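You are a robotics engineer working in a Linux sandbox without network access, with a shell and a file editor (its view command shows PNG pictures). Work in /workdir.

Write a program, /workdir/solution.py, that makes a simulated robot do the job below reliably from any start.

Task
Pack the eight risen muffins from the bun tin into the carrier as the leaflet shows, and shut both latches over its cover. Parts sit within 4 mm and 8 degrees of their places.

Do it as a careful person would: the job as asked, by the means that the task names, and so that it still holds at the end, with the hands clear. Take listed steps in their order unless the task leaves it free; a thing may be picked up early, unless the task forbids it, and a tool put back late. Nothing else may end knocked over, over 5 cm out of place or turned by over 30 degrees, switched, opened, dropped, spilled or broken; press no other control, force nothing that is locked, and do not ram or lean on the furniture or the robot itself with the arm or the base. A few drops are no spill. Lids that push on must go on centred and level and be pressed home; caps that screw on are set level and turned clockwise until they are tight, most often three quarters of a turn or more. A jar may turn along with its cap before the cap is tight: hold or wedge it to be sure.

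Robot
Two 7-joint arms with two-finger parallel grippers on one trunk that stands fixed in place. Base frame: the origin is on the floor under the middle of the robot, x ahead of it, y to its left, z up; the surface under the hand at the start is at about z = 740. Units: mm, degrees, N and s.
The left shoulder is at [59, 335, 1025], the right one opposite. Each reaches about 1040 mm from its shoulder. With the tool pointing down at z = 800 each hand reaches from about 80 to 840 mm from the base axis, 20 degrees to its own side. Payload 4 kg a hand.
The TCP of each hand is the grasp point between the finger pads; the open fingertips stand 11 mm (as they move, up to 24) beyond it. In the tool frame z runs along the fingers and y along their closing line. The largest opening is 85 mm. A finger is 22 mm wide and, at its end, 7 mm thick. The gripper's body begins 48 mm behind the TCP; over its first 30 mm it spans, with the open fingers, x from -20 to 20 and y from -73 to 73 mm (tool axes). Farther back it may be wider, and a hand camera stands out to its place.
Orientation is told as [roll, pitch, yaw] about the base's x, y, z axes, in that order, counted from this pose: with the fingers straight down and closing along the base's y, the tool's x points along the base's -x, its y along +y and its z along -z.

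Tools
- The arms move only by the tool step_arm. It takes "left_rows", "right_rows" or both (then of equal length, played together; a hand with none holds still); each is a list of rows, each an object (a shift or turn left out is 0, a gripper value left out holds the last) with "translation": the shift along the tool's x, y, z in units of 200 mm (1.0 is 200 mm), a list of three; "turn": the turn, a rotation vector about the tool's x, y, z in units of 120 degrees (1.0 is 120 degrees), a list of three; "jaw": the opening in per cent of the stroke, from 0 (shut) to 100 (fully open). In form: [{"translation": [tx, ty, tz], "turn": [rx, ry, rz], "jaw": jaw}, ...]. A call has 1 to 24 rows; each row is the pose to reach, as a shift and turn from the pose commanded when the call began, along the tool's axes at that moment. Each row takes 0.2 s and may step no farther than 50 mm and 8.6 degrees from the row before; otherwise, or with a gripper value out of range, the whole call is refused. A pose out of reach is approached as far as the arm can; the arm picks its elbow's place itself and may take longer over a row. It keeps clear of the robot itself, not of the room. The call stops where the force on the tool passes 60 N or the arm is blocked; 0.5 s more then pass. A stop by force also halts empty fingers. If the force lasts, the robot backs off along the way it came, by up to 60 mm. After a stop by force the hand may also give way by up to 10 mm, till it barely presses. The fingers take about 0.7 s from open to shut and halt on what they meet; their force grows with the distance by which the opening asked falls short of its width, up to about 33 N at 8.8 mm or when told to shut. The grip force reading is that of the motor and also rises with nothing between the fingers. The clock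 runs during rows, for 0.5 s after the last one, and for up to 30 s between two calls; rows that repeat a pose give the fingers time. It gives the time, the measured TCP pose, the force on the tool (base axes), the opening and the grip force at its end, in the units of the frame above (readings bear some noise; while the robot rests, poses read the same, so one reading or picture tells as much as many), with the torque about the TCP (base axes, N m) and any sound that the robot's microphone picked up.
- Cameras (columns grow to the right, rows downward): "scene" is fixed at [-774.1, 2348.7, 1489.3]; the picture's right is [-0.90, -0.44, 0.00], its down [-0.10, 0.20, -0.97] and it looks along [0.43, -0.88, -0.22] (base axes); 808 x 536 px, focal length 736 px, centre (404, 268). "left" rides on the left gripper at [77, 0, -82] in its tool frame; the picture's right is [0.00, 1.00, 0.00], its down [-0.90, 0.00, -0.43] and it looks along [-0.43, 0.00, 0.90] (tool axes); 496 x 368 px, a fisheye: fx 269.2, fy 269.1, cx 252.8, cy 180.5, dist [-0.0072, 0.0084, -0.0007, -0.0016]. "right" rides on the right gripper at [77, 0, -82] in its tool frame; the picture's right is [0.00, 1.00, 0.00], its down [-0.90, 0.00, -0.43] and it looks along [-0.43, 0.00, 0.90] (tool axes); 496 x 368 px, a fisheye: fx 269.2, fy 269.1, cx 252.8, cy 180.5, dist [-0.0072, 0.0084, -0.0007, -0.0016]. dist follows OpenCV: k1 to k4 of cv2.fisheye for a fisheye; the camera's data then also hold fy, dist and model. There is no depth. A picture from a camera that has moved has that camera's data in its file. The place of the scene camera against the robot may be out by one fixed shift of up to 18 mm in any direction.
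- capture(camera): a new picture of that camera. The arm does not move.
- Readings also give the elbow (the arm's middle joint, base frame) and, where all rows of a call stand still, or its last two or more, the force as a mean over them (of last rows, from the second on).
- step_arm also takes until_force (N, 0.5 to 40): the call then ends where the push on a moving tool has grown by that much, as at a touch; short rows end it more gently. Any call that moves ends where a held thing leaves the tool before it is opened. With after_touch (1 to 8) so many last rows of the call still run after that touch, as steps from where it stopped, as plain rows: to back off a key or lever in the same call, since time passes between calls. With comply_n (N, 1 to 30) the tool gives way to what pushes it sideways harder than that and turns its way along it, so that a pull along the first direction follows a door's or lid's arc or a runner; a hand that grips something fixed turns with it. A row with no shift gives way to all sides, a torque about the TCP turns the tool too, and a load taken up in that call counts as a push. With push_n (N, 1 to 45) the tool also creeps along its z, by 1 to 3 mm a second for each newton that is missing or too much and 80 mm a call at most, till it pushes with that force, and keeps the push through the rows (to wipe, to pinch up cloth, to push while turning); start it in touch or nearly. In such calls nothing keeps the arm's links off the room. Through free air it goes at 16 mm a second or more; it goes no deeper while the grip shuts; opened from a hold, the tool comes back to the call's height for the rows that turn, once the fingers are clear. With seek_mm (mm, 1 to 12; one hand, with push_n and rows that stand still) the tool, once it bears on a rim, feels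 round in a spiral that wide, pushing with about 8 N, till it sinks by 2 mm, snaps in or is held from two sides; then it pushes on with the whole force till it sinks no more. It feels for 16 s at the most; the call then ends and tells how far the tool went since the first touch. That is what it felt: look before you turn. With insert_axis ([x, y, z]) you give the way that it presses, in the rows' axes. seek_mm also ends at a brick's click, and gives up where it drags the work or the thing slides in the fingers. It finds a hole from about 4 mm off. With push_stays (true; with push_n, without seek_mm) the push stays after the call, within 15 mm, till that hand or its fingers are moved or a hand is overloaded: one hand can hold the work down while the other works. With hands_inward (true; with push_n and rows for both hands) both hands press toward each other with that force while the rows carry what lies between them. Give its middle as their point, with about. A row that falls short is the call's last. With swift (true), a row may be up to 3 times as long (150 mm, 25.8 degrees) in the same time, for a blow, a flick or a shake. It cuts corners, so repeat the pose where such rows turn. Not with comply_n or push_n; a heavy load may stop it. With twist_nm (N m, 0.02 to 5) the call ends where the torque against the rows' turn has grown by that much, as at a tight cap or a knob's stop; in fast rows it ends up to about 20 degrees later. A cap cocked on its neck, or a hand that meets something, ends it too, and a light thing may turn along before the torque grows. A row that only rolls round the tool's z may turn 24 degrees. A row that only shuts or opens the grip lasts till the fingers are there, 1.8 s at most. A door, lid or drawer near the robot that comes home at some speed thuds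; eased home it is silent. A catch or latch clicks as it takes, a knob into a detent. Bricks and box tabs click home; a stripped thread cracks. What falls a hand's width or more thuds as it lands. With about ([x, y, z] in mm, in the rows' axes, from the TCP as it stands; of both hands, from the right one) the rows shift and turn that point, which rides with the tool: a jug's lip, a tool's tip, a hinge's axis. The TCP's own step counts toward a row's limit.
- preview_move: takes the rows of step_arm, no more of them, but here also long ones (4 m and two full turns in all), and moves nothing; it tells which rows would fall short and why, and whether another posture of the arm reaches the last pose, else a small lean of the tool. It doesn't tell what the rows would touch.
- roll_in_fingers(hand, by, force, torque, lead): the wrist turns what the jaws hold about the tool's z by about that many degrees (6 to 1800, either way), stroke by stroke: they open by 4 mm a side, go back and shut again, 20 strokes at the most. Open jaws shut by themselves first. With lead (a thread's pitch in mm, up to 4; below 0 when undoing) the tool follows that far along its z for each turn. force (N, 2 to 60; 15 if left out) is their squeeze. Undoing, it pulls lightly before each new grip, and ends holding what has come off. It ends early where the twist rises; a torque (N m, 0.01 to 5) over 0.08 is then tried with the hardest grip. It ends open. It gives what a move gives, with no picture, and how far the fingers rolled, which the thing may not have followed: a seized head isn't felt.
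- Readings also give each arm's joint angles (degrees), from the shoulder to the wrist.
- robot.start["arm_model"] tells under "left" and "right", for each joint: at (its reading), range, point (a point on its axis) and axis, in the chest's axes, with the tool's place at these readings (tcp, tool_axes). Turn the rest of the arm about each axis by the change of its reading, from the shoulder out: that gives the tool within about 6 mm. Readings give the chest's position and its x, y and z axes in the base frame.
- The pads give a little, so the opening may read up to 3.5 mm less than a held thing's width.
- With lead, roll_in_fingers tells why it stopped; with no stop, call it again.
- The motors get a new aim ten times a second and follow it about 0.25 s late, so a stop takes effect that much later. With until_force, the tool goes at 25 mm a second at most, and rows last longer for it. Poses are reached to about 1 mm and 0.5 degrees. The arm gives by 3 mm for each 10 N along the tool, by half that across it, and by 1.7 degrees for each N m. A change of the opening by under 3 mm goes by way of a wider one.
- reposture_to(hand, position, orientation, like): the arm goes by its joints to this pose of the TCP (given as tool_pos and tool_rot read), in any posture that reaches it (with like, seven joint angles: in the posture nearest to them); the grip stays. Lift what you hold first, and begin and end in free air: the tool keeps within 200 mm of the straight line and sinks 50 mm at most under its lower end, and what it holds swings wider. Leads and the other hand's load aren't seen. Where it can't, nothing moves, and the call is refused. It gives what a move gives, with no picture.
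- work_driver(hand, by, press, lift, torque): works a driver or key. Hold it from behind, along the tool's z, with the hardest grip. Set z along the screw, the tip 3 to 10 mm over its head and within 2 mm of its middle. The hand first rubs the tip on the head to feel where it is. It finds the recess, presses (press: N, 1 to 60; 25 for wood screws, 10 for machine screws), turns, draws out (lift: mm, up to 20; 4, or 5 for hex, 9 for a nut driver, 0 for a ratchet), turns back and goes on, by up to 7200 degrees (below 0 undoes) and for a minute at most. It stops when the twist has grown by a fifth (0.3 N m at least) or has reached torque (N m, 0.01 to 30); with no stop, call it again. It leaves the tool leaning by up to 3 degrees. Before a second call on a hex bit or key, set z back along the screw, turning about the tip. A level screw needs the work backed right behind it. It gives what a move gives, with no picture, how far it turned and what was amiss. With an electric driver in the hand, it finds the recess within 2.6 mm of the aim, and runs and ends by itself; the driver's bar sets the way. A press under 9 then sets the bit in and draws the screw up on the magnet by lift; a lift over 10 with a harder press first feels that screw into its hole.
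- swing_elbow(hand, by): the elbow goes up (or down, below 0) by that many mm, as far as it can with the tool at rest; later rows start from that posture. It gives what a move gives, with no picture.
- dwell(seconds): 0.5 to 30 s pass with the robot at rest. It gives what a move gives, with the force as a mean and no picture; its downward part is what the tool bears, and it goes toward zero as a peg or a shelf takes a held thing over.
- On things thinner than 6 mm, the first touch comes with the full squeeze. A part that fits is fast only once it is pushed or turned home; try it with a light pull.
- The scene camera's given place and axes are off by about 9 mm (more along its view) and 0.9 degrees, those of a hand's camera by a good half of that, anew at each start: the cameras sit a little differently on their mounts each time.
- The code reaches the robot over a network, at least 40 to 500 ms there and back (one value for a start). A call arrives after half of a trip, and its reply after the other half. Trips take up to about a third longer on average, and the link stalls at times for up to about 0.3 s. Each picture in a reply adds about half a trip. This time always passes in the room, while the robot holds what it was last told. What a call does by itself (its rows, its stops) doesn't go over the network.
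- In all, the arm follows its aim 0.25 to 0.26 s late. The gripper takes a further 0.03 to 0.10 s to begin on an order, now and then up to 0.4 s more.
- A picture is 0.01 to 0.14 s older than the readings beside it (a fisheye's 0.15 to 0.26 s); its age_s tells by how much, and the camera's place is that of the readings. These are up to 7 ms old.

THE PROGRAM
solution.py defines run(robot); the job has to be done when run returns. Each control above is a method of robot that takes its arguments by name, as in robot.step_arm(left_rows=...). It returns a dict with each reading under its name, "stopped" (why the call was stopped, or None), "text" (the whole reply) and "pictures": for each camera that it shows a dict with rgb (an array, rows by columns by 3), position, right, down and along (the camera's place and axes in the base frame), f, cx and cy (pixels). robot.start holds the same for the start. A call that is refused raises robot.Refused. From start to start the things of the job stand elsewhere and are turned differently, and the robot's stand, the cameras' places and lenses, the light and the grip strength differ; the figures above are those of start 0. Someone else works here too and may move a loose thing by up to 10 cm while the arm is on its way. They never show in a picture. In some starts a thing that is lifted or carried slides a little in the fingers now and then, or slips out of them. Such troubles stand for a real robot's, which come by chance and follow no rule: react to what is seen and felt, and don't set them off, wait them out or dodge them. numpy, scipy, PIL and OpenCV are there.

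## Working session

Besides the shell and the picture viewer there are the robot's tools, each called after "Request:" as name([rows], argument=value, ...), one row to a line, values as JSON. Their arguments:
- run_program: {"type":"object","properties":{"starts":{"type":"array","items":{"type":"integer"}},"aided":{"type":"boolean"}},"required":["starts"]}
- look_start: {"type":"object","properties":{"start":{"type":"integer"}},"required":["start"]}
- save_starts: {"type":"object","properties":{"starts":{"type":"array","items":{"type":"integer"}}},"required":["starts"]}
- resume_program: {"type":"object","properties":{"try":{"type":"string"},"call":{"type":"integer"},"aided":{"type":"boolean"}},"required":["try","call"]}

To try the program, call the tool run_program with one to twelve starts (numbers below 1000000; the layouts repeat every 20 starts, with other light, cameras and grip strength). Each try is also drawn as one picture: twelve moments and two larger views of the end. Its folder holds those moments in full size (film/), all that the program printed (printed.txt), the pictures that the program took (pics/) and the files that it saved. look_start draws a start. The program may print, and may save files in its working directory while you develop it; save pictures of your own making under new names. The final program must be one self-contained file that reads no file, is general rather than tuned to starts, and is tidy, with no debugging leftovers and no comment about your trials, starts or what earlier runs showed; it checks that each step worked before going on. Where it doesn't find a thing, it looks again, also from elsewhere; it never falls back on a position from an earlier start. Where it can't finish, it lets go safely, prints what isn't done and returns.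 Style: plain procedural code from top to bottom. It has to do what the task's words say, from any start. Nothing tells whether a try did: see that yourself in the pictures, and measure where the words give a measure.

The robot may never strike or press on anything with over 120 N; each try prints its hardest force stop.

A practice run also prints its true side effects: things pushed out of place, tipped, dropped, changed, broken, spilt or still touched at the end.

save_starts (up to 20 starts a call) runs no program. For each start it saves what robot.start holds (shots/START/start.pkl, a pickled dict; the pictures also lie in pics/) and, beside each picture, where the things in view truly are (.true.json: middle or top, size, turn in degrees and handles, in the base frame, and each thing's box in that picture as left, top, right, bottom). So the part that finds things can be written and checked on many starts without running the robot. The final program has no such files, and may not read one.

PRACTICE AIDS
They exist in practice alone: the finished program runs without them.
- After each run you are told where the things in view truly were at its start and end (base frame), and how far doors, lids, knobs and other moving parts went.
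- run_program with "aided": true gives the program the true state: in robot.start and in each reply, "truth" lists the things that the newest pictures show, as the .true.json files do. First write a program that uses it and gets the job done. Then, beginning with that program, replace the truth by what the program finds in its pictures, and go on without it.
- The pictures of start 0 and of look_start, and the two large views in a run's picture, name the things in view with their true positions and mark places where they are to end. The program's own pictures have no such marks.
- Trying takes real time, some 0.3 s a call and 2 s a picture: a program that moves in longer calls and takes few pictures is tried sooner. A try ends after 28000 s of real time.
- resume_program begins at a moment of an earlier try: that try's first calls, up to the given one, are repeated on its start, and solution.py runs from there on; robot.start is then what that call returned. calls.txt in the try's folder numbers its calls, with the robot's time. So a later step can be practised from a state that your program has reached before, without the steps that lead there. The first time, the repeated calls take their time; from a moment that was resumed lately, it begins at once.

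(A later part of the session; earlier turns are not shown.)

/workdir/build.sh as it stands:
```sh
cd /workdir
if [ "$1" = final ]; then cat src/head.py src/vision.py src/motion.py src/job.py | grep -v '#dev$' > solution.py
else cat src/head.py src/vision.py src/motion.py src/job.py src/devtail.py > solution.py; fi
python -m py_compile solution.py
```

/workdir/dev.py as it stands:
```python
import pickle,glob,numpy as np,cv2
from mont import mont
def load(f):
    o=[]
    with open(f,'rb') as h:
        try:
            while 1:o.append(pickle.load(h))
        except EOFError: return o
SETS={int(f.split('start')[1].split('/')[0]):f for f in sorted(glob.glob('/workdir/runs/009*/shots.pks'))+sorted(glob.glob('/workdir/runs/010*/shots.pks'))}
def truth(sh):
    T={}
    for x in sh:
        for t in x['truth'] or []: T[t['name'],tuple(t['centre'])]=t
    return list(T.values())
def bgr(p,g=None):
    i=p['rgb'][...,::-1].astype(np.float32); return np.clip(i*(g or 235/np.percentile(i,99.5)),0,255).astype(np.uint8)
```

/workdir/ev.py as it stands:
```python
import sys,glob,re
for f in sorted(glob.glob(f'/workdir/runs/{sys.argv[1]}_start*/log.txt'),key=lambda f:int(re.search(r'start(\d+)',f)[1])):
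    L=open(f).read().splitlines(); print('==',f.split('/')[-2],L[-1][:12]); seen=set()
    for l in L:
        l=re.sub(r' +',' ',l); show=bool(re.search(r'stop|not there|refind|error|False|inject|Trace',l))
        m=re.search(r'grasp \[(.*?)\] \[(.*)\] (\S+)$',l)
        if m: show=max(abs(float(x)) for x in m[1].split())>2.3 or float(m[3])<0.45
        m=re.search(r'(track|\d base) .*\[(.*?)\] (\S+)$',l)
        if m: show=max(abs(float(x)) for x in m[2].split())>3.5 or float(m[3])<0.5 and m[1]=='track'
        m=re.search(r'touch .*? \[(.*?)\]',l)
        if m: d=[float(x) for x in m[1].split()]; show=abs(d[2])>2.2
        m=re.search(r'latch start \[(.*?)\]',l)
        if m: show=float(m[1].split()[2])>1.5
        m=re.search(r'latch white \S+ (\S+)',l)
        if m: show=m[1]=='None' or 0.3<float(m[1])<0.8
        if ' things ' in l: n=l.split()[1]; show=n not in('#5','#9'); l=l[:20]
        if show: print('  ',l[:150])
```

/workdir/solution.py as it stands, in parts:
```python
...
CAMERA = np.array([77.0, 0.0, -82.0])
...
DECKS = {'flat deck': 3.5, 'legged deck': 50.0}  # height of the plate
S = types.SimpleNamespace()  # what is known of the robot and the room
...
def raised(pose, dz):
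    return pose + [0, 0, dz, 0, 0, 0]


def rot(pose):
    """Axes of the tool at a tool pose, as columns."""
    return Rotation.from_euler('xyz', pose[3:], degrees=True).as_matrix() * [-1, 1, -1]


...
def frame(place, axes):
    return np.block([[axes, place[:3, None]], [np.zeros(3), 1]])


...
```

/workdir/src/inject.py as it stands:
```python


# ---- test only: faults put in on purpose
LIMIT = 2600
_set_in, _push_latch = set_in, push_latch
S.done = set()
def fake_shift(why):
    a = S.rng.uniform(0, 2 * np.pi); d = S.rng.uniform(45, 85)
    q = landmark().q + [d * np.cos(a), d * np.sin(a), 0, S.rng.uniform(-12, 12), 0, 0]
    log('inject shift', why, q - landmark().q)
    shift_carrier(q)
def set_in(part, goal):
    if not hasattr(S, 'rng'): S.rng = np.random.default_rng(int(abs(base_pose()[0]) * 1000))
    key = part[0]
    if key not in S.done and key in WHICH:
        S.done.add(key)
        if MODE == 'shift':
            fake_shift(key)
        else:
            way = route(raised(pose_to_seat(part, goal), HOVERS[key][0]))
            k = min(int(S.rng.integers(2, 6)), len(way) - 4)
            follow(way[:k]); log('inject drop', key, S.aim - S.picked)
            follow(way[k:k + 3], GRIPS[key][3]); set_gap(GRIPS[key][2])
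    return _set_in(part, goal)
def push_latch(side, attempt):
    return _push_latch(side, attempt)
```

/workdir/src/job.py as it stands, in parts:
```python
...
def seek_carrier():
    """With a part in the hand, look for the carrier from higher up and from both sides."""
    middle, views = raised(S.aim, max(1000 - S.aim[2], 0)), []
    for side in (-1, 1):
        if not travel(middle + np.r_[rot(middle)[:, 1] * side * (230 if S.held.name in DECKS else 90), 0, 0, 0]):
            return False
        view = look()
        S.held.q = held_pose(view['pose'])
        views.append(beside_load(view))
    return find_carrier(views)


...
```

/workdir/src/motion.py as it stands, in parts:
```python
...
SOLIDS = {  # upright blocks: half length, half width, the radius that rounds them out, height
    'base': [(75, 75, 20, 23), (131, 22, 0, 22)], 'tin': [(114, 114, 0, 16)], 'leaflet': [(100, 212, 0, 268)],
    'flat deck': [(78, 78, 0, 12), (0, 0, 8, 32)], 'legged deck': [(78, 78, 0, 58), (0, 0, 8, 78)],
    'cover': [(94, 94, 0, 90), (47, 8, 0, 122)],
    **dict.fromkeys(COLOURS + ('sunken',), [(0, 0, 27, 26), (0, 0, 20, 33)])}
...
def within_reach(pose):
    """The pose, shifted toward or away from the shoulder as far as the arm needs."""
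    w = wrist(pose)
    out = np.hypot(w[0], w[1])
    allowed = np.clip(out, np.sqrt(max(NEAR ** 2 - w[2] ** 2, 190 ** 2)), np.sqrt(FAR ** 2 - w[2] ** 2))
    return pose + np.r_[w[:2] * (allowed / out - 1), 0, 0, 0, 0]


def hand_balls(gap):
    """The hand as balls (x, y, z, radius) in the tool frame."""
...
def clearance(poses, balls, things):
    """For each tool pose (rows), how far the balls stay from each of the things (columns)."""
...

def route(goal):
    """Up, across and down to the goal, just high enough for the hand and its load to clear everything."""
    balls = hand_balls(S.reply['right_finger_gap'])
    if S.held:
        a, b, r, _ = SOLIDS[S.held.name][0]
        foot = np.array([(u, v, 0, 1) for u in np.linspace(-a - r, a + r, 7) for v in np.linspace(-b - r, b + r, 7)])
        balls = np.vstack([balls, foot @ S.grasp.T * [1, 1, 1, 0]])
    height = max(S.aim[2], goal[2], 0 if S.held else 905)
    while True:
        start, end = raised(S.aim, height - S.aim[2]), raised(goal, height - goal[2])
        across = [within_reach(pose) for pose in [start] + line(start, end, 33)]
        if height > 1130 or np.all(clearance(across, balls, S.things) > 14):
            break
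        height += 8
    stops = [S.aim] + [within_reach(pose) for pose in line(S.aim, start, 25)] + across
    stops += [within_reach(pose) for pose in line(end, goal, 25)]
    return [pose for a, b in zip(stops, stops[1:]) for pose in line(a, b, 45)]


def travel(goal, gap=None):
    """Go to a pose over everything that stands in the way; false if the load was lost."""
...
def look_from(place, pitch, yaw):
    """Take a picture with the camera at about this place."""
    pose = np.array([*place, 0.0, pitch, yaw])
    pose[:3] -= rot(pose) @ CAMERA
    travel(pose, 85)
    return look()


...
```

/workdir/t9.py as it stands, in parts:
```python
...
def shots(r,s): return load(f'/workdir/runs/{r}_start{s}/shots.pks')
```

Request:
run_program(starts=[0,3,5,8,12,16], aided=true)

```text
start 0: the program ran to its end; ended at 627 s after 335 calls; force stops 0; side effects: none; picture: runs/018_start0/film.png
truly, at the start (base frame, mm): carrier base middle [439.0, -152.0, 751.0], turned 81.0 degrees; flat deck middle [280.0, -431.0, 756.0], turned -91.0 degrees; legged deck middle [479.0, -392.0, 779.0], turned -86.0 degrees; small red muffin middle [297.0, 115.0, 759.0], turned -35.0 degrees; small yellow muffin middle [247.0, 286.0, 756.0], turned 131.0 degrees; small red muffin middle [271.0, -271.0, 756.0], turned 150.0 degrees; small yellow muffin middle [443.0, 115.0, 759.0], turned 106.0 degrees; small green muffin middle [604.0, 178.0, 756.0], turned -168.0 degrees; small pink muffin middle [277.0, -62.0, 756.0], turned -160.0 degrees; small green muffin middle [527.0, 59.0, 756.0], turned -77.0 degrees; small pink muffin middle [455.0, 277.0, 756.0], turned 122.0 degrees; carrier cover middle [421.0, -671.0, 801.0], turned 131.0 degrees; sunken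 muffin middle [370.0, 115.0, 755.0], turned 12.0 degrees; bun tin middle [370.0, 115.0, 748.0], turned -90.0 degrees; carrier left latch middle [421.0, -265.0, 755.0], turned to 65.0 degrees (shut 0.0, open 65.0); carrier leaflet middle [705.0, -110.0, 873.0], turned -95.0 degrees
truly, at the end (base frame, mm): carrier base middle [440.0, -152.0, 751.0], turned 80.0 degrees; flat deck middle [440.0, -152.0, 760.0], turned -9.0 degrees; legged deck middle [440.0, -152.0, 786.0], turned -9.0 degrees; small red muffin middle [472.0, -198.0, 763.0], turned -44.0 degrees; small yellow muffin middle [485.0, -119.0, 763.0], turned 76.0 degrees; small red muffin middle [406.0, -107.0, 763.0], turned 163.0 degrees; small yellow muffin middle [394.0, -185.0, 763.0], turned 96.0 degrees; small green muffin middle [474.0, -197.0, 812.0], turned 167.0 degrees; small pink muffin middle [395.0, -185.0, 812.0], turned 176.0 degrees; small green muffin middle [407.0, -107.0, 812.0], turned -70.0 degrees; small pink muffin middle [486.0, -119.0, 812.0], turned 83.0 degrees; carrier cover middle [441.0, -151.0, 817.0], turned -100.0 degrees; carrier left latch middle [423.0, -250.0, 763.0], turned to 0.1 degrees (shut 0.0, open 65.0); carrier right latch middle [457.0, -54.0, 763.0], turned to 0.0 degrees (shut 0.0, open 65.0); carrier leaflet middle [744.0, -124.0, 873.0], turned -85.0 degrees; folded blue t-shirt middle [542.0, 521.0, 771.0], turned -89.0 degrees
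truly, parts that move: carrier left latch turns from 0 (shut) to 65 (open) degrees: 65 at the start, 0.1 to 65 on the way, 0.1 at the end; carrier right latch turns from 0 (shut) to 65 (open) degrees: 65 at the start, 0 to 65 on the way, 0 at the end
Done: the muffins are packed and both latches are shut.

start 3: the program ran to its end; ended at 602 s after 335 calls; force stops 0; side effects: none; picture: runs/018_start3/film.png
truly, at the start (base frame, mm): carrier base middle [461.0, -198.0, 751.0], turned -94.0 degrees; flat deck middle [298.0, -408.0, 756.0], turned -89.0 degrees; legged deck middle [488.0, -405.0, 779.0], turned -91.0 degrees; small red muffin middle [281.0, -125.0, 756.0], turned 15.0 degrees; small yellow muffin middle [370.0, 188.0, 759.0], turned 40.0 degrees; small red muffin middle [537.0, -17.0, 756.0], turned -114.0 degrees; small yellow muffin middle [565.0, 201.0, 756.0], turned -86.0 degrees; small green muffin middle [498.0, 293.0, 756.0], turned 155.0 degrees; small pink muffin middle [297.0, 42.0, 759.0], turned 78.0 degrees; small green muffin middle [388.0, -35.0, 756.0], turned -98.0 degrees; small pink muffin middle [325.0, 306.0, 756.0], turned -111.0 degrees; carrier cover middle [447.0, -621.0, 801.0], turned -162.0 degrees; carrier right latch middle [452.0, -312.0, 755.0], turned to 65.0 degrees (shut 0.0, open 65.0); carrier leaflet middle [703.0, -122.0, 873.0], turned -93.0 degrees; sunken muffin middle [370.0, 115.0, 755.0], turned 12.0 degrees; bun tin middle [370.0, 115.0, 748.0], turned -90.0 degrees
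truly, at the end (base frame, mm): carrier base middle [461.0, -197.0, 751.0], turned -94.0 degrees; flat deck middle [460.0, -197.0, 760.0], turned -4.0 degrees; legged deck middle [461.0, -197.0, 786.0], turned -94.0 degrees; small red muffin middle [424.0, -154.0, 763.0], turned -4.0 degrees; small yellow muffin middle [417.0, -234.0, 763.0], turned -9.0 degrees; small red muffin middle [496.0, -240.0, 763.0], turned -131.0 degrees; small yellow muffin middle [502.0, -160.0, 763.0], turned -89.0 degrees; small green muffin middle [498.0, -239.0, 812.0], turned 136.0 degrees; small pink muffin middle [418.0, -233.0, 812.0], turned 28.0 degrees; small green muffin middle [424.0, -154.0, 812.0], turned -132.0 degrees; small pink muffin middle [503.0, -160.0, 812.0], turned -159.0 degrees; carrier cover middle [460.0, -198.0, 817.0], turned -94.0 degrees; carrier right latch middle [453.0, -296.0, 763.0], turned to 0.1 degrees (shut 0.0, open 65.0); carrier left latch middle [468.0, -98.0, 763.0], turned to 0.0 degrees (shut 0.0, open 65.0); carrier leaflet middle [753.0, -124.0, 873.0], turned -93.0 degrees; folded blue t-shirt middle [542.0, 521.0, 771.0], turned -89.0 degrees
truly, parts that move: carrier right latch turns from 0 (shut) to 65 (open) degrees: 65 at the start, 0.1 to 65 on the way, 0.1 at the end; carrier left latch turns from 0 (shut) to 65 (open) degrees: 65 at the start, 0 to 65 on the way, 0 at the end
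Done: the muffins are packed and both latches are shut.

start 5: the program ran to its end; ended at 651 s after 333 calls; force stops 0; side effects: none; picture: runs/018_start5/film.png
truly, at the start (base frame, mm): carrier base middle [507.0, -204.0, 751.0], turned -59.0 degrees; flat deck middle [389.0, -518.0, 756.0], turned -102.0 degrees; legged deck middle [600.0, -525.0, 779.0], turned -99.0 degrees; small red muffin middle [443.0, 233.0, 756.0], turned -156.0 degrees; small yellow muffin middle [331.0, 251.0, 756.0], turned -123.0 degrees; small red muffin middle [493.0, -8.0, 759.0], turned 31.0 degrees; small yellow muffin middle [493.0, 65.0, 759.0], turned 106.0 degrees; small green muffin middle [347.0, 138.0, 759.0], turned -7.0 degrees; small pink muffin middle [347.0, -8.0, 759.0], turned 78.0 degrees; small green muffin middle [581.0, 74.0, 756.0], turned 49.0 degrees; small pink muffin middle [671.0, 201.0, 756.0], turned -77.0 degrees; carrier cover middle [383.0, -743.0, 801.0], turned 88.0 degrees; carrier left latch middle [449.0, -105.0, 755.0], turned to 65.0 degrees (shut 0.0, open 65.0); carrier right latch middle [566.0, -302.0, 755.0], turned to 65.0 degrees (shut 0.0, open 65.0); carrier leaflet middle [769.0, -172.0, 873.0], turned -89.0 degrees; sunken muffin middle [420.0, 65.0, 755.0], turned 12.0 degrees
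truly, at the end (base frame, mm): carrier base middle [508.0, -205.0, 751.0], turned -59.0 degrees; flat deck middle [508.0, -206.0, 760.0], turned -59.0 degrees; legged deck middle [508.0, -206.0, 786.0], turned -59.0 degrees; small red muffin middle [563.0, -219.0, 763.0], turned 159.0 degrees; small yellow muffin middle [521.0, -151.0, 763.0], turned -166.0 degrees; small red muffin middle [453.0, -193.0, 763.0], turned 19.0 degrees; small yellow muffin middle [494.0, -260.0, 763.0], turned 45.0 degrees; small green muffin middle [563.0, -220.0, 812.0], turned -50.0 degrees; small pink muffin middle [494.0, -260.0, 812.0], turned 48.0 degrees; small green muffin middle [454.0, -191.0, 812.0], turned 20.0 degrees; small pink muffin middle [522.0, -151.0, 812.0], turned -62.0 degrees; carrier cover middle [508.0, -204.0, 817.0], turned 121.0 degrees; carrier right latch middle [559.0, -291.0, 763.0], turned to 0.1 degrees (shut 0.0, open 65.0); carrier leaflet middle [769.0, -172.0, 873.0], turned -89.0 degrees; carrier left latch middle [457.0, -120.0, 763.0], turned to 0.0 degrees (shut 0.0, open 65.0)
truly, parts that move: carrier left latch turns from 0 (shut) to 65 (open) degrees: 65 at the start, 0 to 65 on the way, 0 at the end; carrier right latch turns from 0 (shut) to 65 (open) degrees: 65 at the start, 0.1 to 65 on the way, 0.1 at the end
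Done: the muffins are packed and both latches are shut.

start 8: the program ran to its end; ended at 623 s after 332 calls; force stops 0; side effects: none; picture: runs/018_start8/film.png
truly, at the start (base frame, mm): carrier base middle [490.0, -117.0, 751.0], turned -96.0 degrees; flat deck middle [353.0, -359.0, 756.0], turned -9.0 degrees; legged deck middle [560.0, -353.0, 779.0], turned -102.0 degrees; small red muffin middle [347.0, 165.0, 759.0], turned -35.0 degrees; small yellow muffin middle [549.0, 329.0, 756.0], turned -145.0 degrees; small red muffin middle [316.0, -23.0, 756.0], turned -173.0 degrees; small yellow muffin middle [493.0, 165.0, 759.0], turned 106.0 degrees; small green muffin middle [347.0, 238.0, 759.0], turned -7.0 degrees; small pink muffin middle [327.0, 346.0, 756.0], turned 22.0 degrees; small green muffin middle [420.0, 92.0, 759.0], turned 125.0 degrees; small pink muffin middle [674.0, 183.0, 756.0], turned 159.0 degrees; carrier cover middle [503.0, -636.0, 801.0], turned -165.0 degrees; carrier right latch middle [479.0, -231.0, 755.0], turned to 65.0 degrees (shut 0.0, open 65.0); carrier left latch middle [501.0, -3.0, 755.0], turned to 65.0 degrees (shut 0.0, open 65.0); carrier leaflet middle [765.0, -108.0, 873.0], turned -90.0 degrees; sunken muffin middle [420.0, 165.0, 755.0], turned 12.0 degrees
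truly, at the end (base frame, mm): carrier base middle [490.0, -115.0, 751.0], turned -96.0 degrees; flat deck middle [491.0, -116.0, 760.0], turned -6.0 degrees; legged deck middle [492.0, -116.0, 786.0], turned -96.0 degrees; small red muffin middle [527.0, -160.0, 763.0], turned -41.0 degrees; small yellow muffin middle [535.0, -81.0, 763.0], turned 180.0 degrees; small red muffin middle [455.0, -73.0, 763.0], turned 165.0 degrees; small yellow muffin middle [448.0, -152.0, 763.0], turned 100.0 degrees; small green muffin middle [527.0, -160.0, 812.0], turned -58.0 degrees; small pink muffin middle [535.0, -80.0, 812.0], turned -16.0 degrees; small green muffin middle [455.0, -73.0, 812.0], turned 103.0 degrees; small pink muffin middle [449.0, -152.0, 812.0], turned -176.0 degrees; carrier cover middle [490.0, -116.0, 817.0], turned -95.0 degrees; carrier right latch middle [481.0, -214.0, 763.0], turned to 0.1 degrees (shut 0.0, open 65.0); carrier left latch middle [500.0, -16.0, 763.0], turned to 0.0 degrees (shut 0.0, open 65.0); carrier leaflet middle [765.0, -108.0, 873.0], turned -90.0 degrees; folded blue t-shirt middle [592.0, 571.0, 771.0], turned -89.0 degrees
truly, parts that move: carrier right latch turns from 0 (shut) to 65 (open) degrees: 65 at the start, 0.1 to 65 on the way, 0.1 at the end; carrier left latch turns from 0 (shut) to 65 (open) degrees: 65 at the start, 0 to 65 on the way, 0 at the end
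Done: the muffins are packed and both latches are shut.

start 12: the program ran to its end; ended at 732 s after 360 calls; force stops 0; side effects: none; picture: runs/018_start12/film.png
truly, at the start (base frame, mm): carrier base middle [471.0, -267.0, 751.0], turned 28.0 degrees; flat deck middle [411.0, -506.0, 756.0], turned -93.0 degrees; legged deck middle [592.0, -503.0, 779.0], turned -90.0 degrees; small red muffin middle [448.0, 188.0, 756.0], turned -66.0 degrees; small yellow muffin middle [340.0, 211.0, 756.0], turned -125.0 degrees; small red muffin middle [682.0, 77.0, 756.0], turned 61.0 degrees; small yellow muffin middle [630.0, -36.0, 756.0], turned 20.0 degrees; small green muffin middle [397.0, 88.0, 759.0], turned -7.0 degrees; small pink muffin middle [397.0, -58.0, 759.0], turned 78.0 degrees; small green muffin middle [470.0, -58.0, 759.0], turned 125.0 degrees; small pink muffin middle [665.0, 169.0, 756.0], turned -53.0 degrees; carrier cover middle [458.0, -733.0, 801.0], turned 28.0 degrees; sunken muffin middle [470.0, 15.0, 755.0], turned 12.0 degrees; bun tin middle [470.0, 15.0, 748.0], turned -90.0 degrees; carrier left latch middle [370.0, -322.0, 755.0], turned to 65.0 degrees (shut 0.0, open 65.0); carrier right latch middle [572.0, -213.0, 755.0], turned to 65.0 degrees (shut 0.0, open 65.0)
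truly, at the end (base frame, mm): carrier base middle [469.0, -268.0, 751.0], turned 28.0 degrees; flat deck middle [468.0, -269.0, 760.0], turned -62.0 degrees; legged deck middle [468.0, -269.0, 786.0], turned -62.0 degrees; small red muffin middle [452.0, -323.0, 763.0], turned -114.0 degrees; small yellow muffin middle [521.0, -286.0, 763.0], turned -172.0 degrees; small red muffin middle [484.0, -215.0, 763.0], turned 60.0 degrees; small yellow muffin middle [414.0, -253.0, 763.0], turned -3.0 degrees; small green muffin middle [453.0, -323.0, 812.0], turned -53.0 degrees; small pink muffin middle [414.0, -254.0, 812.0], turned 45.0 degrees; small green muffin middle [485.0, -215.0, 812.0], turned 107.0 degrees; small pink muffin middle [522.0, -285.0, 812.0], turned -99.0 degrees; carrier cover middle [468.0, -268.0, 817.0], turned 28.0 degrees; carrier left latch middle [381.0, -315.0, 763.0], turned to 0.1 degrees (shut 0.0, open 65.0); carrier right latch middle [556.0, -221.0, 763.0], turned to 0.0 degrees (shut 0.0, open 65.0)
truly, parts that move: carrier left latch turns from 0 (shut) to 65 (open) degrees: 65 at the start, 0.1 to 65 on the way, 0.1 at the end; carrier right latch turns from 0 (shut) to 65 (open) degrees: 65 at the start, 0 to 65 on the way, 0 at the end
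Done: the muffins are packed and both latches are shut.

start 16: the program ran to its end; ended at 587 s after 337 calls; force stops 0; side effects: none; picture: runs/018_start16/film.png
truly, at the start (base frame, mm): carrier base middle [456.0, -141.0, 751.0], turned 179.0 degrees; flat deck middle [280.0, -366.0, 756.0], turned -90.0 degrees; legged deck middle [478.0, -355.0, 779.0], turned -90.0 degrees; small red muffin middle [541.0, 72.0, 756.0], turned -107.0 degrees; small yellow muffin middle [370.0, 238.0, 759.0], turned 40.0 degrees; small red muffin middle [450.0, 12.0, 756.0], turned -26.0 degrees; small yellow muffin middle [272.0, -63.0, 756.0], turned 0.0 degrees; small green muffin middle [523.0, 163.0, 756.0], turned 6.0 degrees; small pink muffin middle [269.0, 24.0, 756.0], turned 107.0 degrees; small green muffin middle [326.0, 348.0, 756.0], turned 69.0 degrees; small pink muffin middle [509.0, 323.0, 756.0], turned 25.0 degrees; carrier cover middle [400.0, -598.0, 801.0], turned 31.0 degrees; carrier right latch middle [341.0, -139.0, 755.0], turned to 65.0 degrees (shut 0.0, open 65.0); sunken muffin middle [370.0, 165.0, 755.0], turned 12.0 degrees; bun tin middle [370.0, 165.0, 748.0], turned -90.0 degrees; carrier left latch middle [570.0, -142.0, 755.0], turned to 65.0 degrees (shut 0.0, open 65.0)
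truly, at the end (base frame, mm): carrier base middle [459.0, -141.0, 751.0], turned 179.0 degrees; flat deck middle [459.0, -141.0, 760.0], turned -91.0 degrees; legged deck middle [460.0, -141.0, 786.0], turned -91.0 degrees; small red muffin middle [420.0, -178.0, 763.0], turned -124.0 degrees; small yellow muffin middle [499.0, -182.0, 763.0], turned -6.0 degrees; small red muffin middle [500.0, -102.0, 763.0], turned -57.0 degrees; small yellow muffin middle [422.0, -100.0, 763.0], turned -16.0 degrees; small green muffin middle [501.0, -103.0, 812.0], turned 33.0 degrees; small pink muffin middle [421.0, -101.0, 812.0], turned 77.0 degrees; small green muffin middle [421.0, -181.0, 812.0], turned 23.0 degrees; small pink muffin middle [499.0, -183.0, 812.0], turned -21.0 degrees; carrier cover middle [460.0, -142.0, 817.0], turned -1.0 degrees; carrier right latch middle [359.0, -140.0, 763.0], turned to 0.1 degrees (shut 0.0, open 65.0); carrier left latch middle [558.0, -142.0, 763.0], turned to 0.0 degrees (shut 0.0, open 65.0); carrier leaflet middle [718.0, -160.0, 873.0], turned -93.0 degrees; folded blue t-shirt middle [542.0, 571.0, 771.0], turned -89.0 degrees
truly, parts that move: carrier right latch turns from 0 (shut) to 65 (open) degrees: 65 at the start, 0.1 to 65 on the way, 0.1 at the end; carrier left latch turns from 0 (shut) to 65 (open) degrees: 65 at the start, 0 to 65 on the way, 0 at the end
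Done: the muffins are packed and both latches are shut.
```

```bash
cd /workdir && python ev.py 018 | cut -c1-130 | head -70; cat > t13.py <<'EOF'
exec(open('t9.py').read())
for s in (0,3):
    X=shots('018',s); last=None
    for i,x in enumerate(X):
        for t in x['truth'] or []:
            if 'leaflet' in t['name']:
                c=np.array(t['centre'])
                if last is not None and np.linalg.norm(c-last[1])>2: print(s,'leaflet moved between',last[0],i,last[1],c,[ (k,X[k]['pose'].round(),X[k]['held'] and X[k]['held'].name) for k in range(last[0],i+1)])
                last=(i,c)
EOF
python t13.py
```

```text
== 018_start0  624.7 #86 l
    93.0 #11 inject shift flat deck [ 42.8 -32.4 0. 3.5 0. 0. ]
    97.5 #12 track base [0. 0. 0.] 0.00
    108.0 #14 track base [-0.4 0. -0.1] 0.00
    108.0 #14 refind [ 440.5 -151.4 740. 80.7 0. 0. ] 0.86
    151.4 #20 inject shift yellow [-49.7 -7.4 0. 1.1 0. 0. ]
    155.5 #21 track base [ 0.7 -0.2 0.2] 0.00
    162.7 #23 track base [-0.8 7.1 0.6] 0.02
    162.7 #23 refind [ 441. -151.3 740. 80.5 0. 0. ] 0.84
    290.7 #41 inject shift legged deck [ -9.4 -52.1 0. -11.6 0. 0. ]
    294.6 #42 track base [0. 0.1 0. ] 0.00
    306.4 #44 track base [-0.5 -0.9 1.9] 0.04
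    306.4 #44 refind [ 441.6 -151.5 740. 80.4 0. 0. ] 0.84
    412.2 #58 inject shift green [ -1.8 -80.1 0. 9.6 0. 0. ]
    416.6 #59 track legged deck [-1.3 -2.6 0.3] 0.08
    423.6 #61 track legged deck [1.1 0.2 3.3] 0.10
    423.6 #61 refind [ 441.5 -151.4 746.7 80.5 0. 0. ] 0.88
    495.7 #71 inject shift cover [ 47.6 -12.3 0. 8.1 0. 0. ]
    509.5 #74 refind [ 441.6 -151.1 746.7 80.5 0. 0. ] 0.71
== 018_start3  599.6 #86 l
    94.3 #11 inject shift flat deck [-38.4 66.3 0. 6.6 0. 0. ]
    98.8 #12 track base [0. 0. 0.] 0.00
    108.5 #14 track base [ 0. -0.1 0. ] 0.00
    108.5 #14 refind [ 461.1 -197.5 740. 85.6 0. 0. ] 0.77
    150.5 #20 inject shift yellow [-70.8 -21. 0. 1.7 0. 0. ]
    155.4 #21 track base [-1.5 0.6 -0.3] 0.02
    162.2 #23 track base [ 0.2 -1. 0.1] 0.01
    162.2 #23 refind [ 460.5 -197.4 740. 85.6 0. 0. ] 0.85
    281.5 #41 inject shift legged deck [-11.5 -58.5 0. -8.7 0. 0. ]
    284.6 #42 track base [-0.2 0. 0. ] 0.12
    293.5 #44 track base [ 6.6 -0.4 7.8] 0.02
    293.5 #44 refind [ 460.5 -197.8 740. 85.6 0. 0. ] 0.60
    394.0 #58 inject shift green [-46.5 19.5 0. 7.5 0. 0. ]
    397.4 #59 track legged deck [-1.5 -2.4 -0.6] 0.04
    403.9 #61 track legged deck [ 0.3 2.3 -1.2] 0.05
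    403.9 #61 refind [ 460.2 -196.6 746.7 85.6 0. 0. ] 0.83
    475.3 #71 inject shift cover [65.7 22. 0. -7.4 0. 0. ]
    488.3 #74 refind [ 461.1 -197.5 746.7 85.8 0. 0. ] 0.70
    573.3 #84 latch start [ 0.2 -0.7 2.1 0. -0. -0.1] [1.4, 0.2, 0.0]
== 018_start5  648.2 #86 l
    97.4 #11 inject shift flat deck [-40.6 53.9 0. -3.1 0. 0. ]
    102.0 #12 track base [-0.2 -0.1 0. ] 0.01
    111.9 #14 track base [7.8 0.8 3.4] 0.02
    111.9 #14 refind [ 507.6 -204.5 740. 120.7 0. 0. ] 0.85
    154.6 #20 inject shift yellow [ 29.7 -50.4 0. 7.8 0. 0. ]
    159.2 #21 track base [-1.1 1.6 -7.5] 0.03
    166.7 #23 track base [-0.8 2.1 -7.6] 0.01
    166.7 #23 refind [ 507.2 -204. 740. 120.6 0. 0. ] 0.66
    172.0 #24 grasp [-0. -0. -1.3] [0. 0. 0.] 0.43
    308.4 #41 inject shift legged deck [-73.6 -26.3 0. -8.2 0. 0. ]
    312.8 #42 track base [ 0. -0.1 -0. ] 0.00
    322.2 #44 track base [ -4.1 -11.3 -0.2] 0.12
    322.2 #44 refind [ 507.6 -204.6 740. 120.9 0. 0. ] 0.60
    430.2 #58 inject shift green [-24.6 57.7 0. 5.7 0. 0. ]
    434.4 #59 track legged deck [-0.7 -1.3 -0.5] 0.07
    441.5 #61 track legged deck [-1.1 -3.2 0.8] 0.09
    441.5 #61 refind [ 506.6 -203.8 746.7 30.8 0. 0. ] 0.81
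    516.7 #71 inject shift cover [-27.3 -50.5 0. 9.5 0. 0. ]
    529.5 #74 refind [ 507.6 -204.4 746.7 30.8 0. 0. ] 0.70
    533.0 #75 grasp [-0.8 0.3 3.3] [0. 0. 0.] 0.70
    539.2 #76 track legged deck [-0.3 0.1 0.1] 0.44
== 018_start8  620.1 #86 l
    89.3 #11 inject shift flat deck [-29.6 55.7 0. 6.8 0. 0. ]
    93.7 #12 track base [0. 0. 0.] 0.00
    103.4 #14 track base [ 0.4 0.1 -0.1] 0.01
    103.4 #14 refind [ 490.5 -116.7 740. 84.3 0. 0. ] 0.89
    146.7 #20 inject shift yellow [ 41.1 -61. 0. 0.3 0. 0. ]
    151.3 #21 track base [0. 0. 0.] 0.00
    158.5 #23 track base [0. 0. 0.] 0.00
    158.5 #23 refind [ 490. -117. 740. 84.4 0. 0. ] 0.83
0 leaflet moved between 12 14 [ 705. -110.  873.] [ 744. -124.  873.] [(12, array([ 482., -182.,  831.,    0.,   -5.,  -96.]), 'flat deck'), (13, array([ 254., -162.,  998.,    0.,   -5.,  -95.]), 'flat deck'), (14, array([ 683., -213., 1000.,    0.,   -5.,  -96.]), 'flat deck')]
3 leaflet moved between 73 74 [ 705. -122.  873.] [ 753. -124.  873.] [(73, array([ 435., -157.,  999.,    0.,    0., -102.]), 'cover'), (74, array([ 616., -197., 1000.,    0.,   -0., -102.]), 'cover')]
```

```bash
cd /workdir && python - <<'EOF'
p='src/motion.py'; s=open(p).read()
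old=s[s.index('def route(goal):'):s.index('    height = max(S.aim[2], goal[2]')]
new='''def hand_and_load():
    """The hand as it is now, and the foot of what it holds, as balls in the tool frame."""
    balls = hand_balls(S.reply['right_finger_gap'])
    if not S.held:
        return balls
    a, b, r, _ = SOLIDS[S.held.name][0]
    foot = np.array([(u, v, 0, 1) for u in np.linspace(-a - r, a + r, 7) for v in np.linspace(-b - r, b + r, 7)])
    return np.vstack([balls, foot @ S.grasp.T * [1, 1, 1, 0]])


def in_free_air(pose):
    """The pose, raised as far as the hand and its load need to stay well away from everything."""
    while pose[2] < 1130 and np.any(clearance([within_reach(pose)], hand_and_load(), S.things) < 25):
        pose = raised(pose, 10)
    return pose


def route(goal):
    """Up, across and down to the goal, just high enough for the hand and its load to clear everything."""
    balls = hand_and_load()
'''
s=s.replace(old,new)
s=s.replace('''    pose[:3] -= rot(pose) @ CAMERA
    travel(pose, 85)''','''    pose[:3] -= rot(pose) @ CAMERA
    travel(in_free_air(pose), 85)''')
open(p,'w').write(s)
p='src/job.py'; s=open(p).read()
s=s.replace('''    middle, views = raised(S.aim, max(1000 - S.aim[2], 0)), []
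    for side in (-1, 1):
        if not travel(middle + np.r_[rot(middle)[:, 1] * side * (230 if S.held.name in DECKS else 90), 0, 0, 0]):
            return False''','''    middle, views = raised(S.aim, max(1000 - S.aim[2], 0)), []
    aside = np.r_[rot(middle)[:, 1] * (230 if S.held.name in DECKS else 90), 0, 0, 0]
    for side in (-1, 1):
        if not travel(in_free_air(middle + side * aside)):
            return False''')
open(p,'w').write(s)
EOF
sh build.sh && cat src/inject.py >> solution.py && echo "MODE, WHICH = 'drop', ('flat deck','red','legged deck','pink')" >> solution.py && python -m py_compile solution.py && echo ok
```

```text
ok
```

Request:
run_program(starts=[2,5,6,9,13,17], aided=true)

```text
start 2: the program ran to its end; ended at 931 s after 542 calls; force stops 0; side effects: none; picture: runs/019_start2/film.png
truly, at the start (base frame, mm): carrier base middle [468.0, -202.0, 751.0], turned -110.0 degrees; flat deck middle [335.0, -457.0, 756.0], turned -93.0 degrees; legged deck middle [525.0, -433.0, 779.0], turned -91.0 degrees; small red muffin middle [347.0, 65.0, 759.0], turned -35.0 degrees; small yellow muffin middle [590.0, 17.0, 756.0], turned -66.0 degrees; small red muffin middle [562.0, 100.0, 756.0], turned -176.0 degrees; small yellow muffin middle [633.0, 213.0, 756.0], turned 50.0 degrees; small green muffin middle [347.0, 138.0, 759.0], turned -7.0 degrees; small pink muffin middle [347.0, -8.0, 759.0], turned 78.0 degrees; small green muffin middle [420.0, -8.0, 759.0], turned 125.0 degrees; small pink muffin middle [445.0, 247.0, 756.0], turned 117.0 degrees; carrier cover middle [433.0, -679.0, 801.0], turned -1.0 degrees; carrier left latch middle [508.0, -94.0, 755.0], turned to 65.0 degrees (shut 0.0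, open 65.0); carrier right latch middle [429.0, -310.0, 755.0], turned to 65.0 degrees (shut 0.0, open 65.0); sunken muffin middle [420.0, 65.0, 755.0], turned 12.0 degrees; bun tin middle [420.0, 65.0, 748.0], turned -90.0 degrees
truly, at the end (base frame, mm): carrier base middle [469.0, -201.0, 751.0], turned -110.0 degrees; flat deck middle [469.0, -200.0, 760.0], turned -20.0 degrees; legged deck middle [470.0, -200.0, 786.0], turned -20.0 degrees; small red muffin middle [446.0, -149.0, 763.0], turned -53.0 degrees; small yellow muffin middle [418.0, -223.0, 763.0], turned -85.0 degrees; small red muffin middle [492.0, -251.0, 763.0], turned -151.0 degrees; small yellow muffin middle [520.0, -175.0, 763.0], turned 13.0 degrees; small green muffin middle [493.0, -251.0, 812.0], turned -55.0 degrees; small pink muffin middle [418.0, -224.0, 812.0], turned 59.0 degrees; small green muffin middle [446.0, -149.0, 812.0], turned 104.0 degrees; small pink muffin middle [521.0, -176.0, 812.0], turned 82.0 degrees; carrier cover middle [469.0, -201.0, 817.0], turned 70.0 degrees; carrier right latch middle [435.0, -294.0, 763.0], turned to 0.1 degrees (shut 0.0, open 65.0); carrier left latch middle [503.0, -107.0, 763.0], turned to 0.0 degrees (shut 0.0, open 65.0); carrier leaflet middle [752.0, -203.0, 873.0], turned -93.0 degrees; sunken muffin middle [420.0, 65.0, 755.0], turned 12.0 degrees
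truly, parts that move: carrier left latch turns from 0 (shut) to 65 (open) degrees: 65 at the start, 0 to 65 on the way, 0 at the end; carrier right latch turns from 0 (shut) to 65 (open) degrees: 65 at the start, 0.1 to 65 on the way, 0.1 at the end
Done: the muffins are packed and both latches are shut.

start 5: the program ran to its end; ended at 964 s after 506 calls; force stops 0; side effects: none; picture: runs/019_start5/film.png
truly, at the start (base frame, mm): carrier base middle [507.0, -204.0, 751.0], turned -59.0 degrees; flat deck middle [389.0, -518.0, 756.0], turned -102.0 degrees; legged deck middle [600.0, -525.0, 779.0], turned -99.0 degrees; small red muffin middle [443.0, 233.0, 756.0], turned -156.0 degrees; small yellow muffin middle [331.0, 251.0, 756.0], turned -123.0 degrees; small red muffin middle [493.0, -8.0, 759.0], turned 31.0 degrees; small yellow muffin middle [493.0, 65.0, 759.0], turned 106.0 degrees; small green muffin middle [347.0, 138.0, 759.0], turned -7.0 degrees; small pink muffin middle [347.0, -8.0, 759.0], turned 78.0 degrees; small green muffin middle [581.0, 74.0, 756.0], turned 49.0 degrees; small pink muffin middle [671.0, 201.0, 756.0], turned -77.0 degrees; carrier cover middle [383.0, -743.0, 801.0], turned 88.0 degrees; carrier left latch middle [449.0, -105.0, 755.0], turned to 65.0 degrees (shut 0.0, open 65.0); carrier right latch middle [566.0, -302.0, 755.0], turned to 65.0 degrees (shut 0.0, open 65.0); carrier leaflet middle [769.0, -172.0, 873.0], turned -89.0 degrees; sunken muffin middle [420.0, 65.0, 755.0], turned 12.0 degrees
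truly, at the end (base frame, mm): carrier base middle [507.0, -205.0, 751.0], turned -59.0 degrees; flat deck middle [507.0, -206.0, 760.0], turned -59.0 degrees; legged deck middle [507.0, -206.0, 786.0], turned -59.0 degrees; small red muffin middle [562.0, -220.0, 763.0], turned 157.0 degrees; small yellow muffin middle [521.0, -151.0, 763.0], turned -167.0 degrees; small red muffin middle [453.0, -194.0, 763.0], turned 18.0 degrees; small yellow muffin middle [493.0, -261.0, 763.0], turned 43.0 degrees; small green muffin middle [562.0, -220.0, 812.0], turned -50.0 degrees; small pink muffin middle [493.0, -261.0, 812.0], turned 44.0 degrees; small green muffin middle [453.0, -191.0, 812.0], turned 20.0 degrees; small pink muffin middle [521.0, -151.0, 812.0], turned -61.0 degrees; carrier cover middle [508.0, -204.0, 817.0], turned 121.0 degrees; carrier right latch middle [558.0, -290.0, 763.0], turned to 0.1 degrees (shut 0.0, open 65.0); carrier leaflet middle [769.0, -172.0, 873.0], turned -89.0 degrees; carrier left latch middle [457.0, -119.0, 763.0], turned to 0.0 degrees (shut 0.0, open 65.0)
truly, parts that move: carrier left latch turns from 0 (shut) to 65 (open) degrees: 65 at the start, 0 to 65 on the way, 0 at the end; carrier right latch turns from 0 (shut) to 65 (open) degrees: 65 at the start, 0.1 to 65 on the way, 0.1 at the end
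Done: the muffins are packed and both latches are shut.

start 6: the program ran to its end; ended at 907 s after 525 calls; force stops 0; side effects: none; picture: runs/019_start6/film.png
truly, at the start (base frame, mm): carrier base middle [451.0, -197.0, 751.0], turned -2.0 degrees; flat deck middle [289.0, -470.0, 756.0], turned -101.0 degrees; legged deck middle [491.0, -443.0, 779.0], turned -90.0 degrees; small red muffin middle [540.0, 105.0, 756.0], turned 141.0 degrees; small yellow muffin middle [542.0, 9.0, 756.0], turned 159.0 degrees; small red muffin middle [443.0, -8.0, 759.0], turned 31.0 degrees; small yellow muffin middle [443.0, 65.0, 759.0], turned 106.0 degrees; small green muffin middle [358.0, 230.0, 756.0], turned -81.0 degrees; small pink muffin middle [297.0, -8.0, 759.0], turned 78.0 degrees; small green muffin middle [370.0, -8.0, 759.0], turned 125.0 degrees; small pink muffin middle [264.0, -99.0, 756.0], turned -127.0 degrees; carrier cover middle [365.0, -704.0, 801.0], turned -113.0 degrees; carrier right latch middle [566.0, -201.0, 755.0], turned to 65.0 degrees (shut 0.0, open 65.0); carrier left latch middle [337.0, -193.0, 755.0], turned to 65.0 degrees (shut 0.0, open 65.0); sunken muffin middle [370.0, 65.0, 755.0], turned 12.0 degrees; carrier leaflet middle [705.0, -154.0, 873.0], turned -91.0 degrees
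truly, at the end (base frame, mm): carrier base middle [453.0, -197.0, 751.0], turned -2.0 degrees; flat deck middle [453.0, -197.0, 760.0], turned -92.0 degrees; legged deck middle [452.0, -198.0, 786.0], turned -92.0 degrees; small red muffin middle [412.0, -235.0, 763.0], turned 108.0 degrees; small yellow muffin middle [414.0, -155.0, 763.0], turned 143.0 degrees; small red muffin middle [493.0, -159.0, 763.0], turned 33.0 degrees; small yellow muffin middle [492.0, -238.0, 763.0], turned 103.0 degrees; small green muffin middle [411.0, -236.0, 812.0], turned -127.0 degrees; small pink muffin middle [491.0, -239.0, 812.0], turned 76.0 degrees; small green muffin middle [493.0, -159.0, 812.0], turned 93.0 degrees; small pink muffin middle [414.0, -157.0, 812.0], turned -167.0 degrees; carrier cover middle [453.0, -197.0, 817.0], turned -2.0 degrees; carrier left latch middle [353.0, -193.0, 763.0], turned to 0.1 degrees (shut 0.0, open 65.0); carrier right latch middle [552.0, -201.0, 763.0], turned to 0.0 degrees (shut 0.0, open 65.0); carrier leaflet middle [705.0, -154.0, 873.0], turned -91.0 degrees; sunken muffin middle [370.0, 65.0, 755.0], turned 12.0 degrees
truly, parts that move: carrier right latch turns from 0 (shut) to 65 (open) degrees: 65 at the start, 0 to 65 on the way, 0 at the end; carrier left latch turns from 0 (shut) to 65 (open) degrees: 65 at the start, 0.1 to 65 on the way, 0.1 at the end
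Done: the muffins are packed and both latches are shut.

start 9: the program ran to its end; ended at 939 s after 459 calls; force stops 0; side effects: none; picture: runs/019_start9/film.png
truly, at the start (base frame, mm): carrier base middle [462.0, -164.0, 751.0], turned -98.0 degrees; flat deck middle [290.0, -394.0, 756.0], turned -87.0 degrees; legged deck middle [503.0, -384.0, 779.0], turned -93.0 degrees; small red muffin middle [297.0, 115.0, 759.0], turned -35.0 degrees; small yellow muffin middle [354.0, 314.0, 756.0], turned -89.0 degrees; small red muffin middle [297.0, -83.0, 756.0], turned 73.0 degrees; small yellow muffin middle [530.0, 67.0, 756.0], turned 86.0 degrees; small green muffin middle [297.0, 188.0, 759.0], turned -7.0 degrees; small pink muffin middle [249.0, 283.0, 756.0], turned -23.0 degrees; small green muffin middle [370.0, 42.0, 759.0], turned 125.0 degrees; small pink muffin middle [543.0, 167.0, 756.0], turned -160.0 degrees; carrier cover middle [415.0, -593.0, 801.0], turned -177.0 degrees; carrier right latch middle [447.0, -278.0, 755.0], turned to 65.0 degrees (shut 0.0, open 65.0); sunken muffin middle [370.0, 115.0, 755.0], turned 12.0 degrees; bun tin middle [370.0, 115.0, 748.0], turned -90.0 degrees; carrier left latch middle [477.0, -51.0, 755.0], turned to 65.0 degrees (shut 0.0, open 65.0)
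truly, at the end (base frame, mm): carrier base middle [462.0, -161.0, 751.0], turned -98.0 degrees; flat deck middle [462.0, -161.0, 760.0], turned -8.0 degrees; legged deck middle [463.0, -161.0, 786.0], turned -8.0 degrees; small red muffin middle [495.0, -206.0, 763.0], turned -43.0 degrees; small yellow muffin middle [506.0, -128.0, 763.0], turned -128.0 degrees; small red muffin middle [428.0, -116.0, 763.0], turned 70.0 degrees; small yellow muffin middle [417.0, -195.0, 763.0], turned 94.0 degrees; small green muffin middle [497.0, -206.0, 812.0], turned -60.0 degrees; small pink muffin middle [507.0, -127.0, 812.0], turned -76.0 degrees; small green muffin middle [429.0, -116.0, 812.0], turned 102.0 degrees; small pink muffin middle [418.0, -196.0, 812.0], turned -177.0 degrees; carrier cover middle [462.0, -162.0, 817.0], turned -98.0 degrees; carrier right latch middle [449.0, -260.0, 763.0], turned to 0.1 degrees (shut 0.0, open 65.0); carrier left latch middle [476.0, -63.0, 763.0], turned to 0.0 degrees (shut 0.0, open 65.0); carrier leaflet middle [695.0, -63.0, 873.0], turned -89.0 degrees; folded blue t-shirt middle [542.0, 521.0, 771.0], turned -89.0 degrees
truly, parts that move: carrier right latch turns from 0 (shut) to 65 (open) degrees: 65 at the start, 0.1 to 65 on the way, 0.1 at the end; carrier left latch turns from 0 (shut) to 65 (open) degrees: 65 at the start, 0 to 65 on the way, 0 at the end
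Done: the muffins are packed and both latches are shut.

start 13: the program ran to its end; ended at 829 s after 457 calls; force stops 0; side effects: none; picture: runs/019_start13/film.png
truly, at the start (base frame, mm): carrier base middle [443.0, -123.0, 751.0], turned -103.0 degrees; flat deck middle [300.0, -363.0, 756.0], turned -89.0 degrees; legged deck middle [505.0, -403.0, 779.0], turned -10.0 degrees; small red muffin middle [297.0, 165.0, 759.0], turned -35.0 degrees; small yellow muffin middle [278.0, 20.0, 756.0], turned -89.0 degrees; small red muffin middle [577.0, 202.0, 756.0], turned 4.0 degrees; small yellow muffin middle [530.0, 58.0, 756.0], turned -55.0 degrees; small green muffin middle [352.0, 336.0, 756.0], turned 178.0 degrees; small pink muffin middle [271.0, -57.0, 756.0], turned 172.0 degrees; small green muffin middle [370.0, 92.0, 759.0], turned 125.0 degrees; small pink muffin middle [529.0, 325.0, 756.0], turned -152.0 degrees; carrier cover middle [375.0, -637.0, 801.0], turned -108.0 degrees; carrier right latch middle [418.0, -234.0, 755.0], turned to 65.0 degrees (shut 0.0, open 65.0); carrier leaflet middle [713.0, -194.0, 873.0], turned -89.0 degrees; sunken muffin middle [370.0, 165.0, 755.0], turned 12.0 degrees; bun tin middle [370.0, 165.0, 748.0], turned -90.0 degrees
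truly, at the end (base frame, mm): carrier base middle [444.0, -121.0, 751.0], turned -103.0 degrees; flat deck middle [444.0, -120.0, 760.0], turned -13.0 degrees; legged deck middle [444.0, -120.0, 786.0], turned 76.0 degrees; small red muffin middle [416.0, -72.0, 763.0], turned -68.0 degrees; small yellow muffin middle [491.0, -90.0, 763.0], turned -133.0 degrees; small red muffin middle [474.0, -168.0, 763.0], turned -25.0 degrees; small yellow muffin middle [396.0, -149.0, 763.0], turned -53.0 degrees; small green muffin middle [473.0, -168.0, 812.0], turned 134.0 degrees; small pink muffin middle [396.0, -148.0, 812.0], turned 143.0 degrees; small green muffin middle [414.0, -72.0, 812.0], turned 110.0 degrees; small pink muffin middle [492.0, -91.0, 812.0], turned 178.0 degrees; carrier cover middle [444.0, -121.0, 817.0], turned -103.0 degrees; carrier right latch middle [421.0, -218.0, 763.0], turned to 0.1 degrees (shut 0.0, open 65.0); carrier left latch middle [466.0, -24.0, 763.0], turned to 0.0 degrees (shut 0.0, open 65.0); carrier leaflet middle [713.0, -194.0, 873.0], turned -89.0 degrees; folded blue t-shirt middle [542.0, 571.0, 771.0], turned -89.0 degrees
truly, parts that move: carrier right latch turns from 0 (shut) to 65 (open) degrees: 65 at the start, 0.1 to 65 on the way, 0.1 at the end; carrier left latch turns from 0 (shut) to 65 (open) degrees: 65 at the start, 0 to 65 on the way, 0 at the end
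Done: the muffins are packed and both latches are shut.

start 17: the program ran to its end; ended at 899 s after 486 calls; force stops 0; side effects: none; picture: runs/019_start17/film.png
truly, at the start (base frame, mm): carrier base middle [520.0, -137.0, 751.0], turned 96.0 degrees; flat deck middle [352.0, -377.0, 756.0], turned -93.0 degrees; legged deck middle [544.0, -354.0, 779.0], turned -85.0 degrees; small red muffin middle [560.0, 47.0, 756.0], turned 65.0 degrees; small yellow muffin middle [420.0, 238.0, 759.0], turned 40.0 degrees; small red muffin middle [324.0, -39.0, 756.0], turned -12.0 degrees; small yellow muffin middle [576.0, 157.0, 756.0], turned 76.0 degrees; small green muffin middle [426.0, 349.0, 756.0], turned 144.0 degrees; small pink muffin middle [360.0, -140.0, 756.0], turned -113.0 degrees; small green muffin middle [420.0, 92.0, 759.0], turned 125.0 degrees; small pink muffin middle [493.0, 238.0, 759.0], turned -54.0 degrees; carrier cover middle [486.0, -598.0, 801.0], turned -177.0 degrees; sunken muffin middle [420.0, 165.0, 755.0], turned 12.0 degrees; bun tin middle [420.0, 165.0, 748.0], turned -90.0 degrees; carrier left latch middle [532.0, -251.0, 755.0], turned to 65.0 degrees (shut 0.0, open 65.0); carrier right latch middle [507.0, -23.0, 755.0], turned to 65.0 degrees (shut 0.0, open 65.0)
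truly, at the end (base frame, mm): carrier base middle [519.0, -136.0, 751.0], turned 96.0 degrees; flat deck middle [519.0, -136.0, 760.0], turned -83.0 degrees; legged deck middle [518.0, -136.0, 786.0], turned -83.0 degrees; small red muffin middle [474.0, -102.0, 763.0], turned 15.0 degrees; small yellow muffin middle [553.0, -93.0, 763.0], turned 47.0 degrees; small red muffin middle [563.0, -170.0, 763.0], turned -31.0 degrees; small yellow muffin middle [484.0, -180.0, 763.0], turned 98.0 degrees; small green muffin middle [561.0, -170.0, 812.0], turned 107.0 degrees; small pink muffin middle [482.0, -179.0, 812.0], turned -117.0 degrees; small green muffin middle [474.0, -101.0, 812.0], turned 102.0 degrees; small pink muffin middle [552.0, -92.0, 812.0], turned -76.0 degrees; carrier cover middle [518.0, -136.0, 817.0], turned -84.0 degrees; carrier left latch middle [530.0, -235.0, 763.0], turned to 0.1 degrees (shut 0.0, open 65.0); carrier leaflet middle [750.0, -188.0, 873.0], turned -90.0 degrees; carrier right latch middle [508.0, -37.0, 763.0], turned to 0.0 degrees (shut 0.0, open 65.0); folded blue t-shirt middle [592.0, 571.0, 771.0], turned -89.0 degrees
truly, parts that move: carrier left latch turns from 0 (shut) to 65 (open) degrees: 65 at the start, 0.1 to 65 on the way, 0.1 at the end; carrier right latch turns from 0 (shut) to 65 (open) degrees: 65 at the start, 0 to 65 on the way, 0 at the end
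Done: the muffins are packed and both latches are shut.
```

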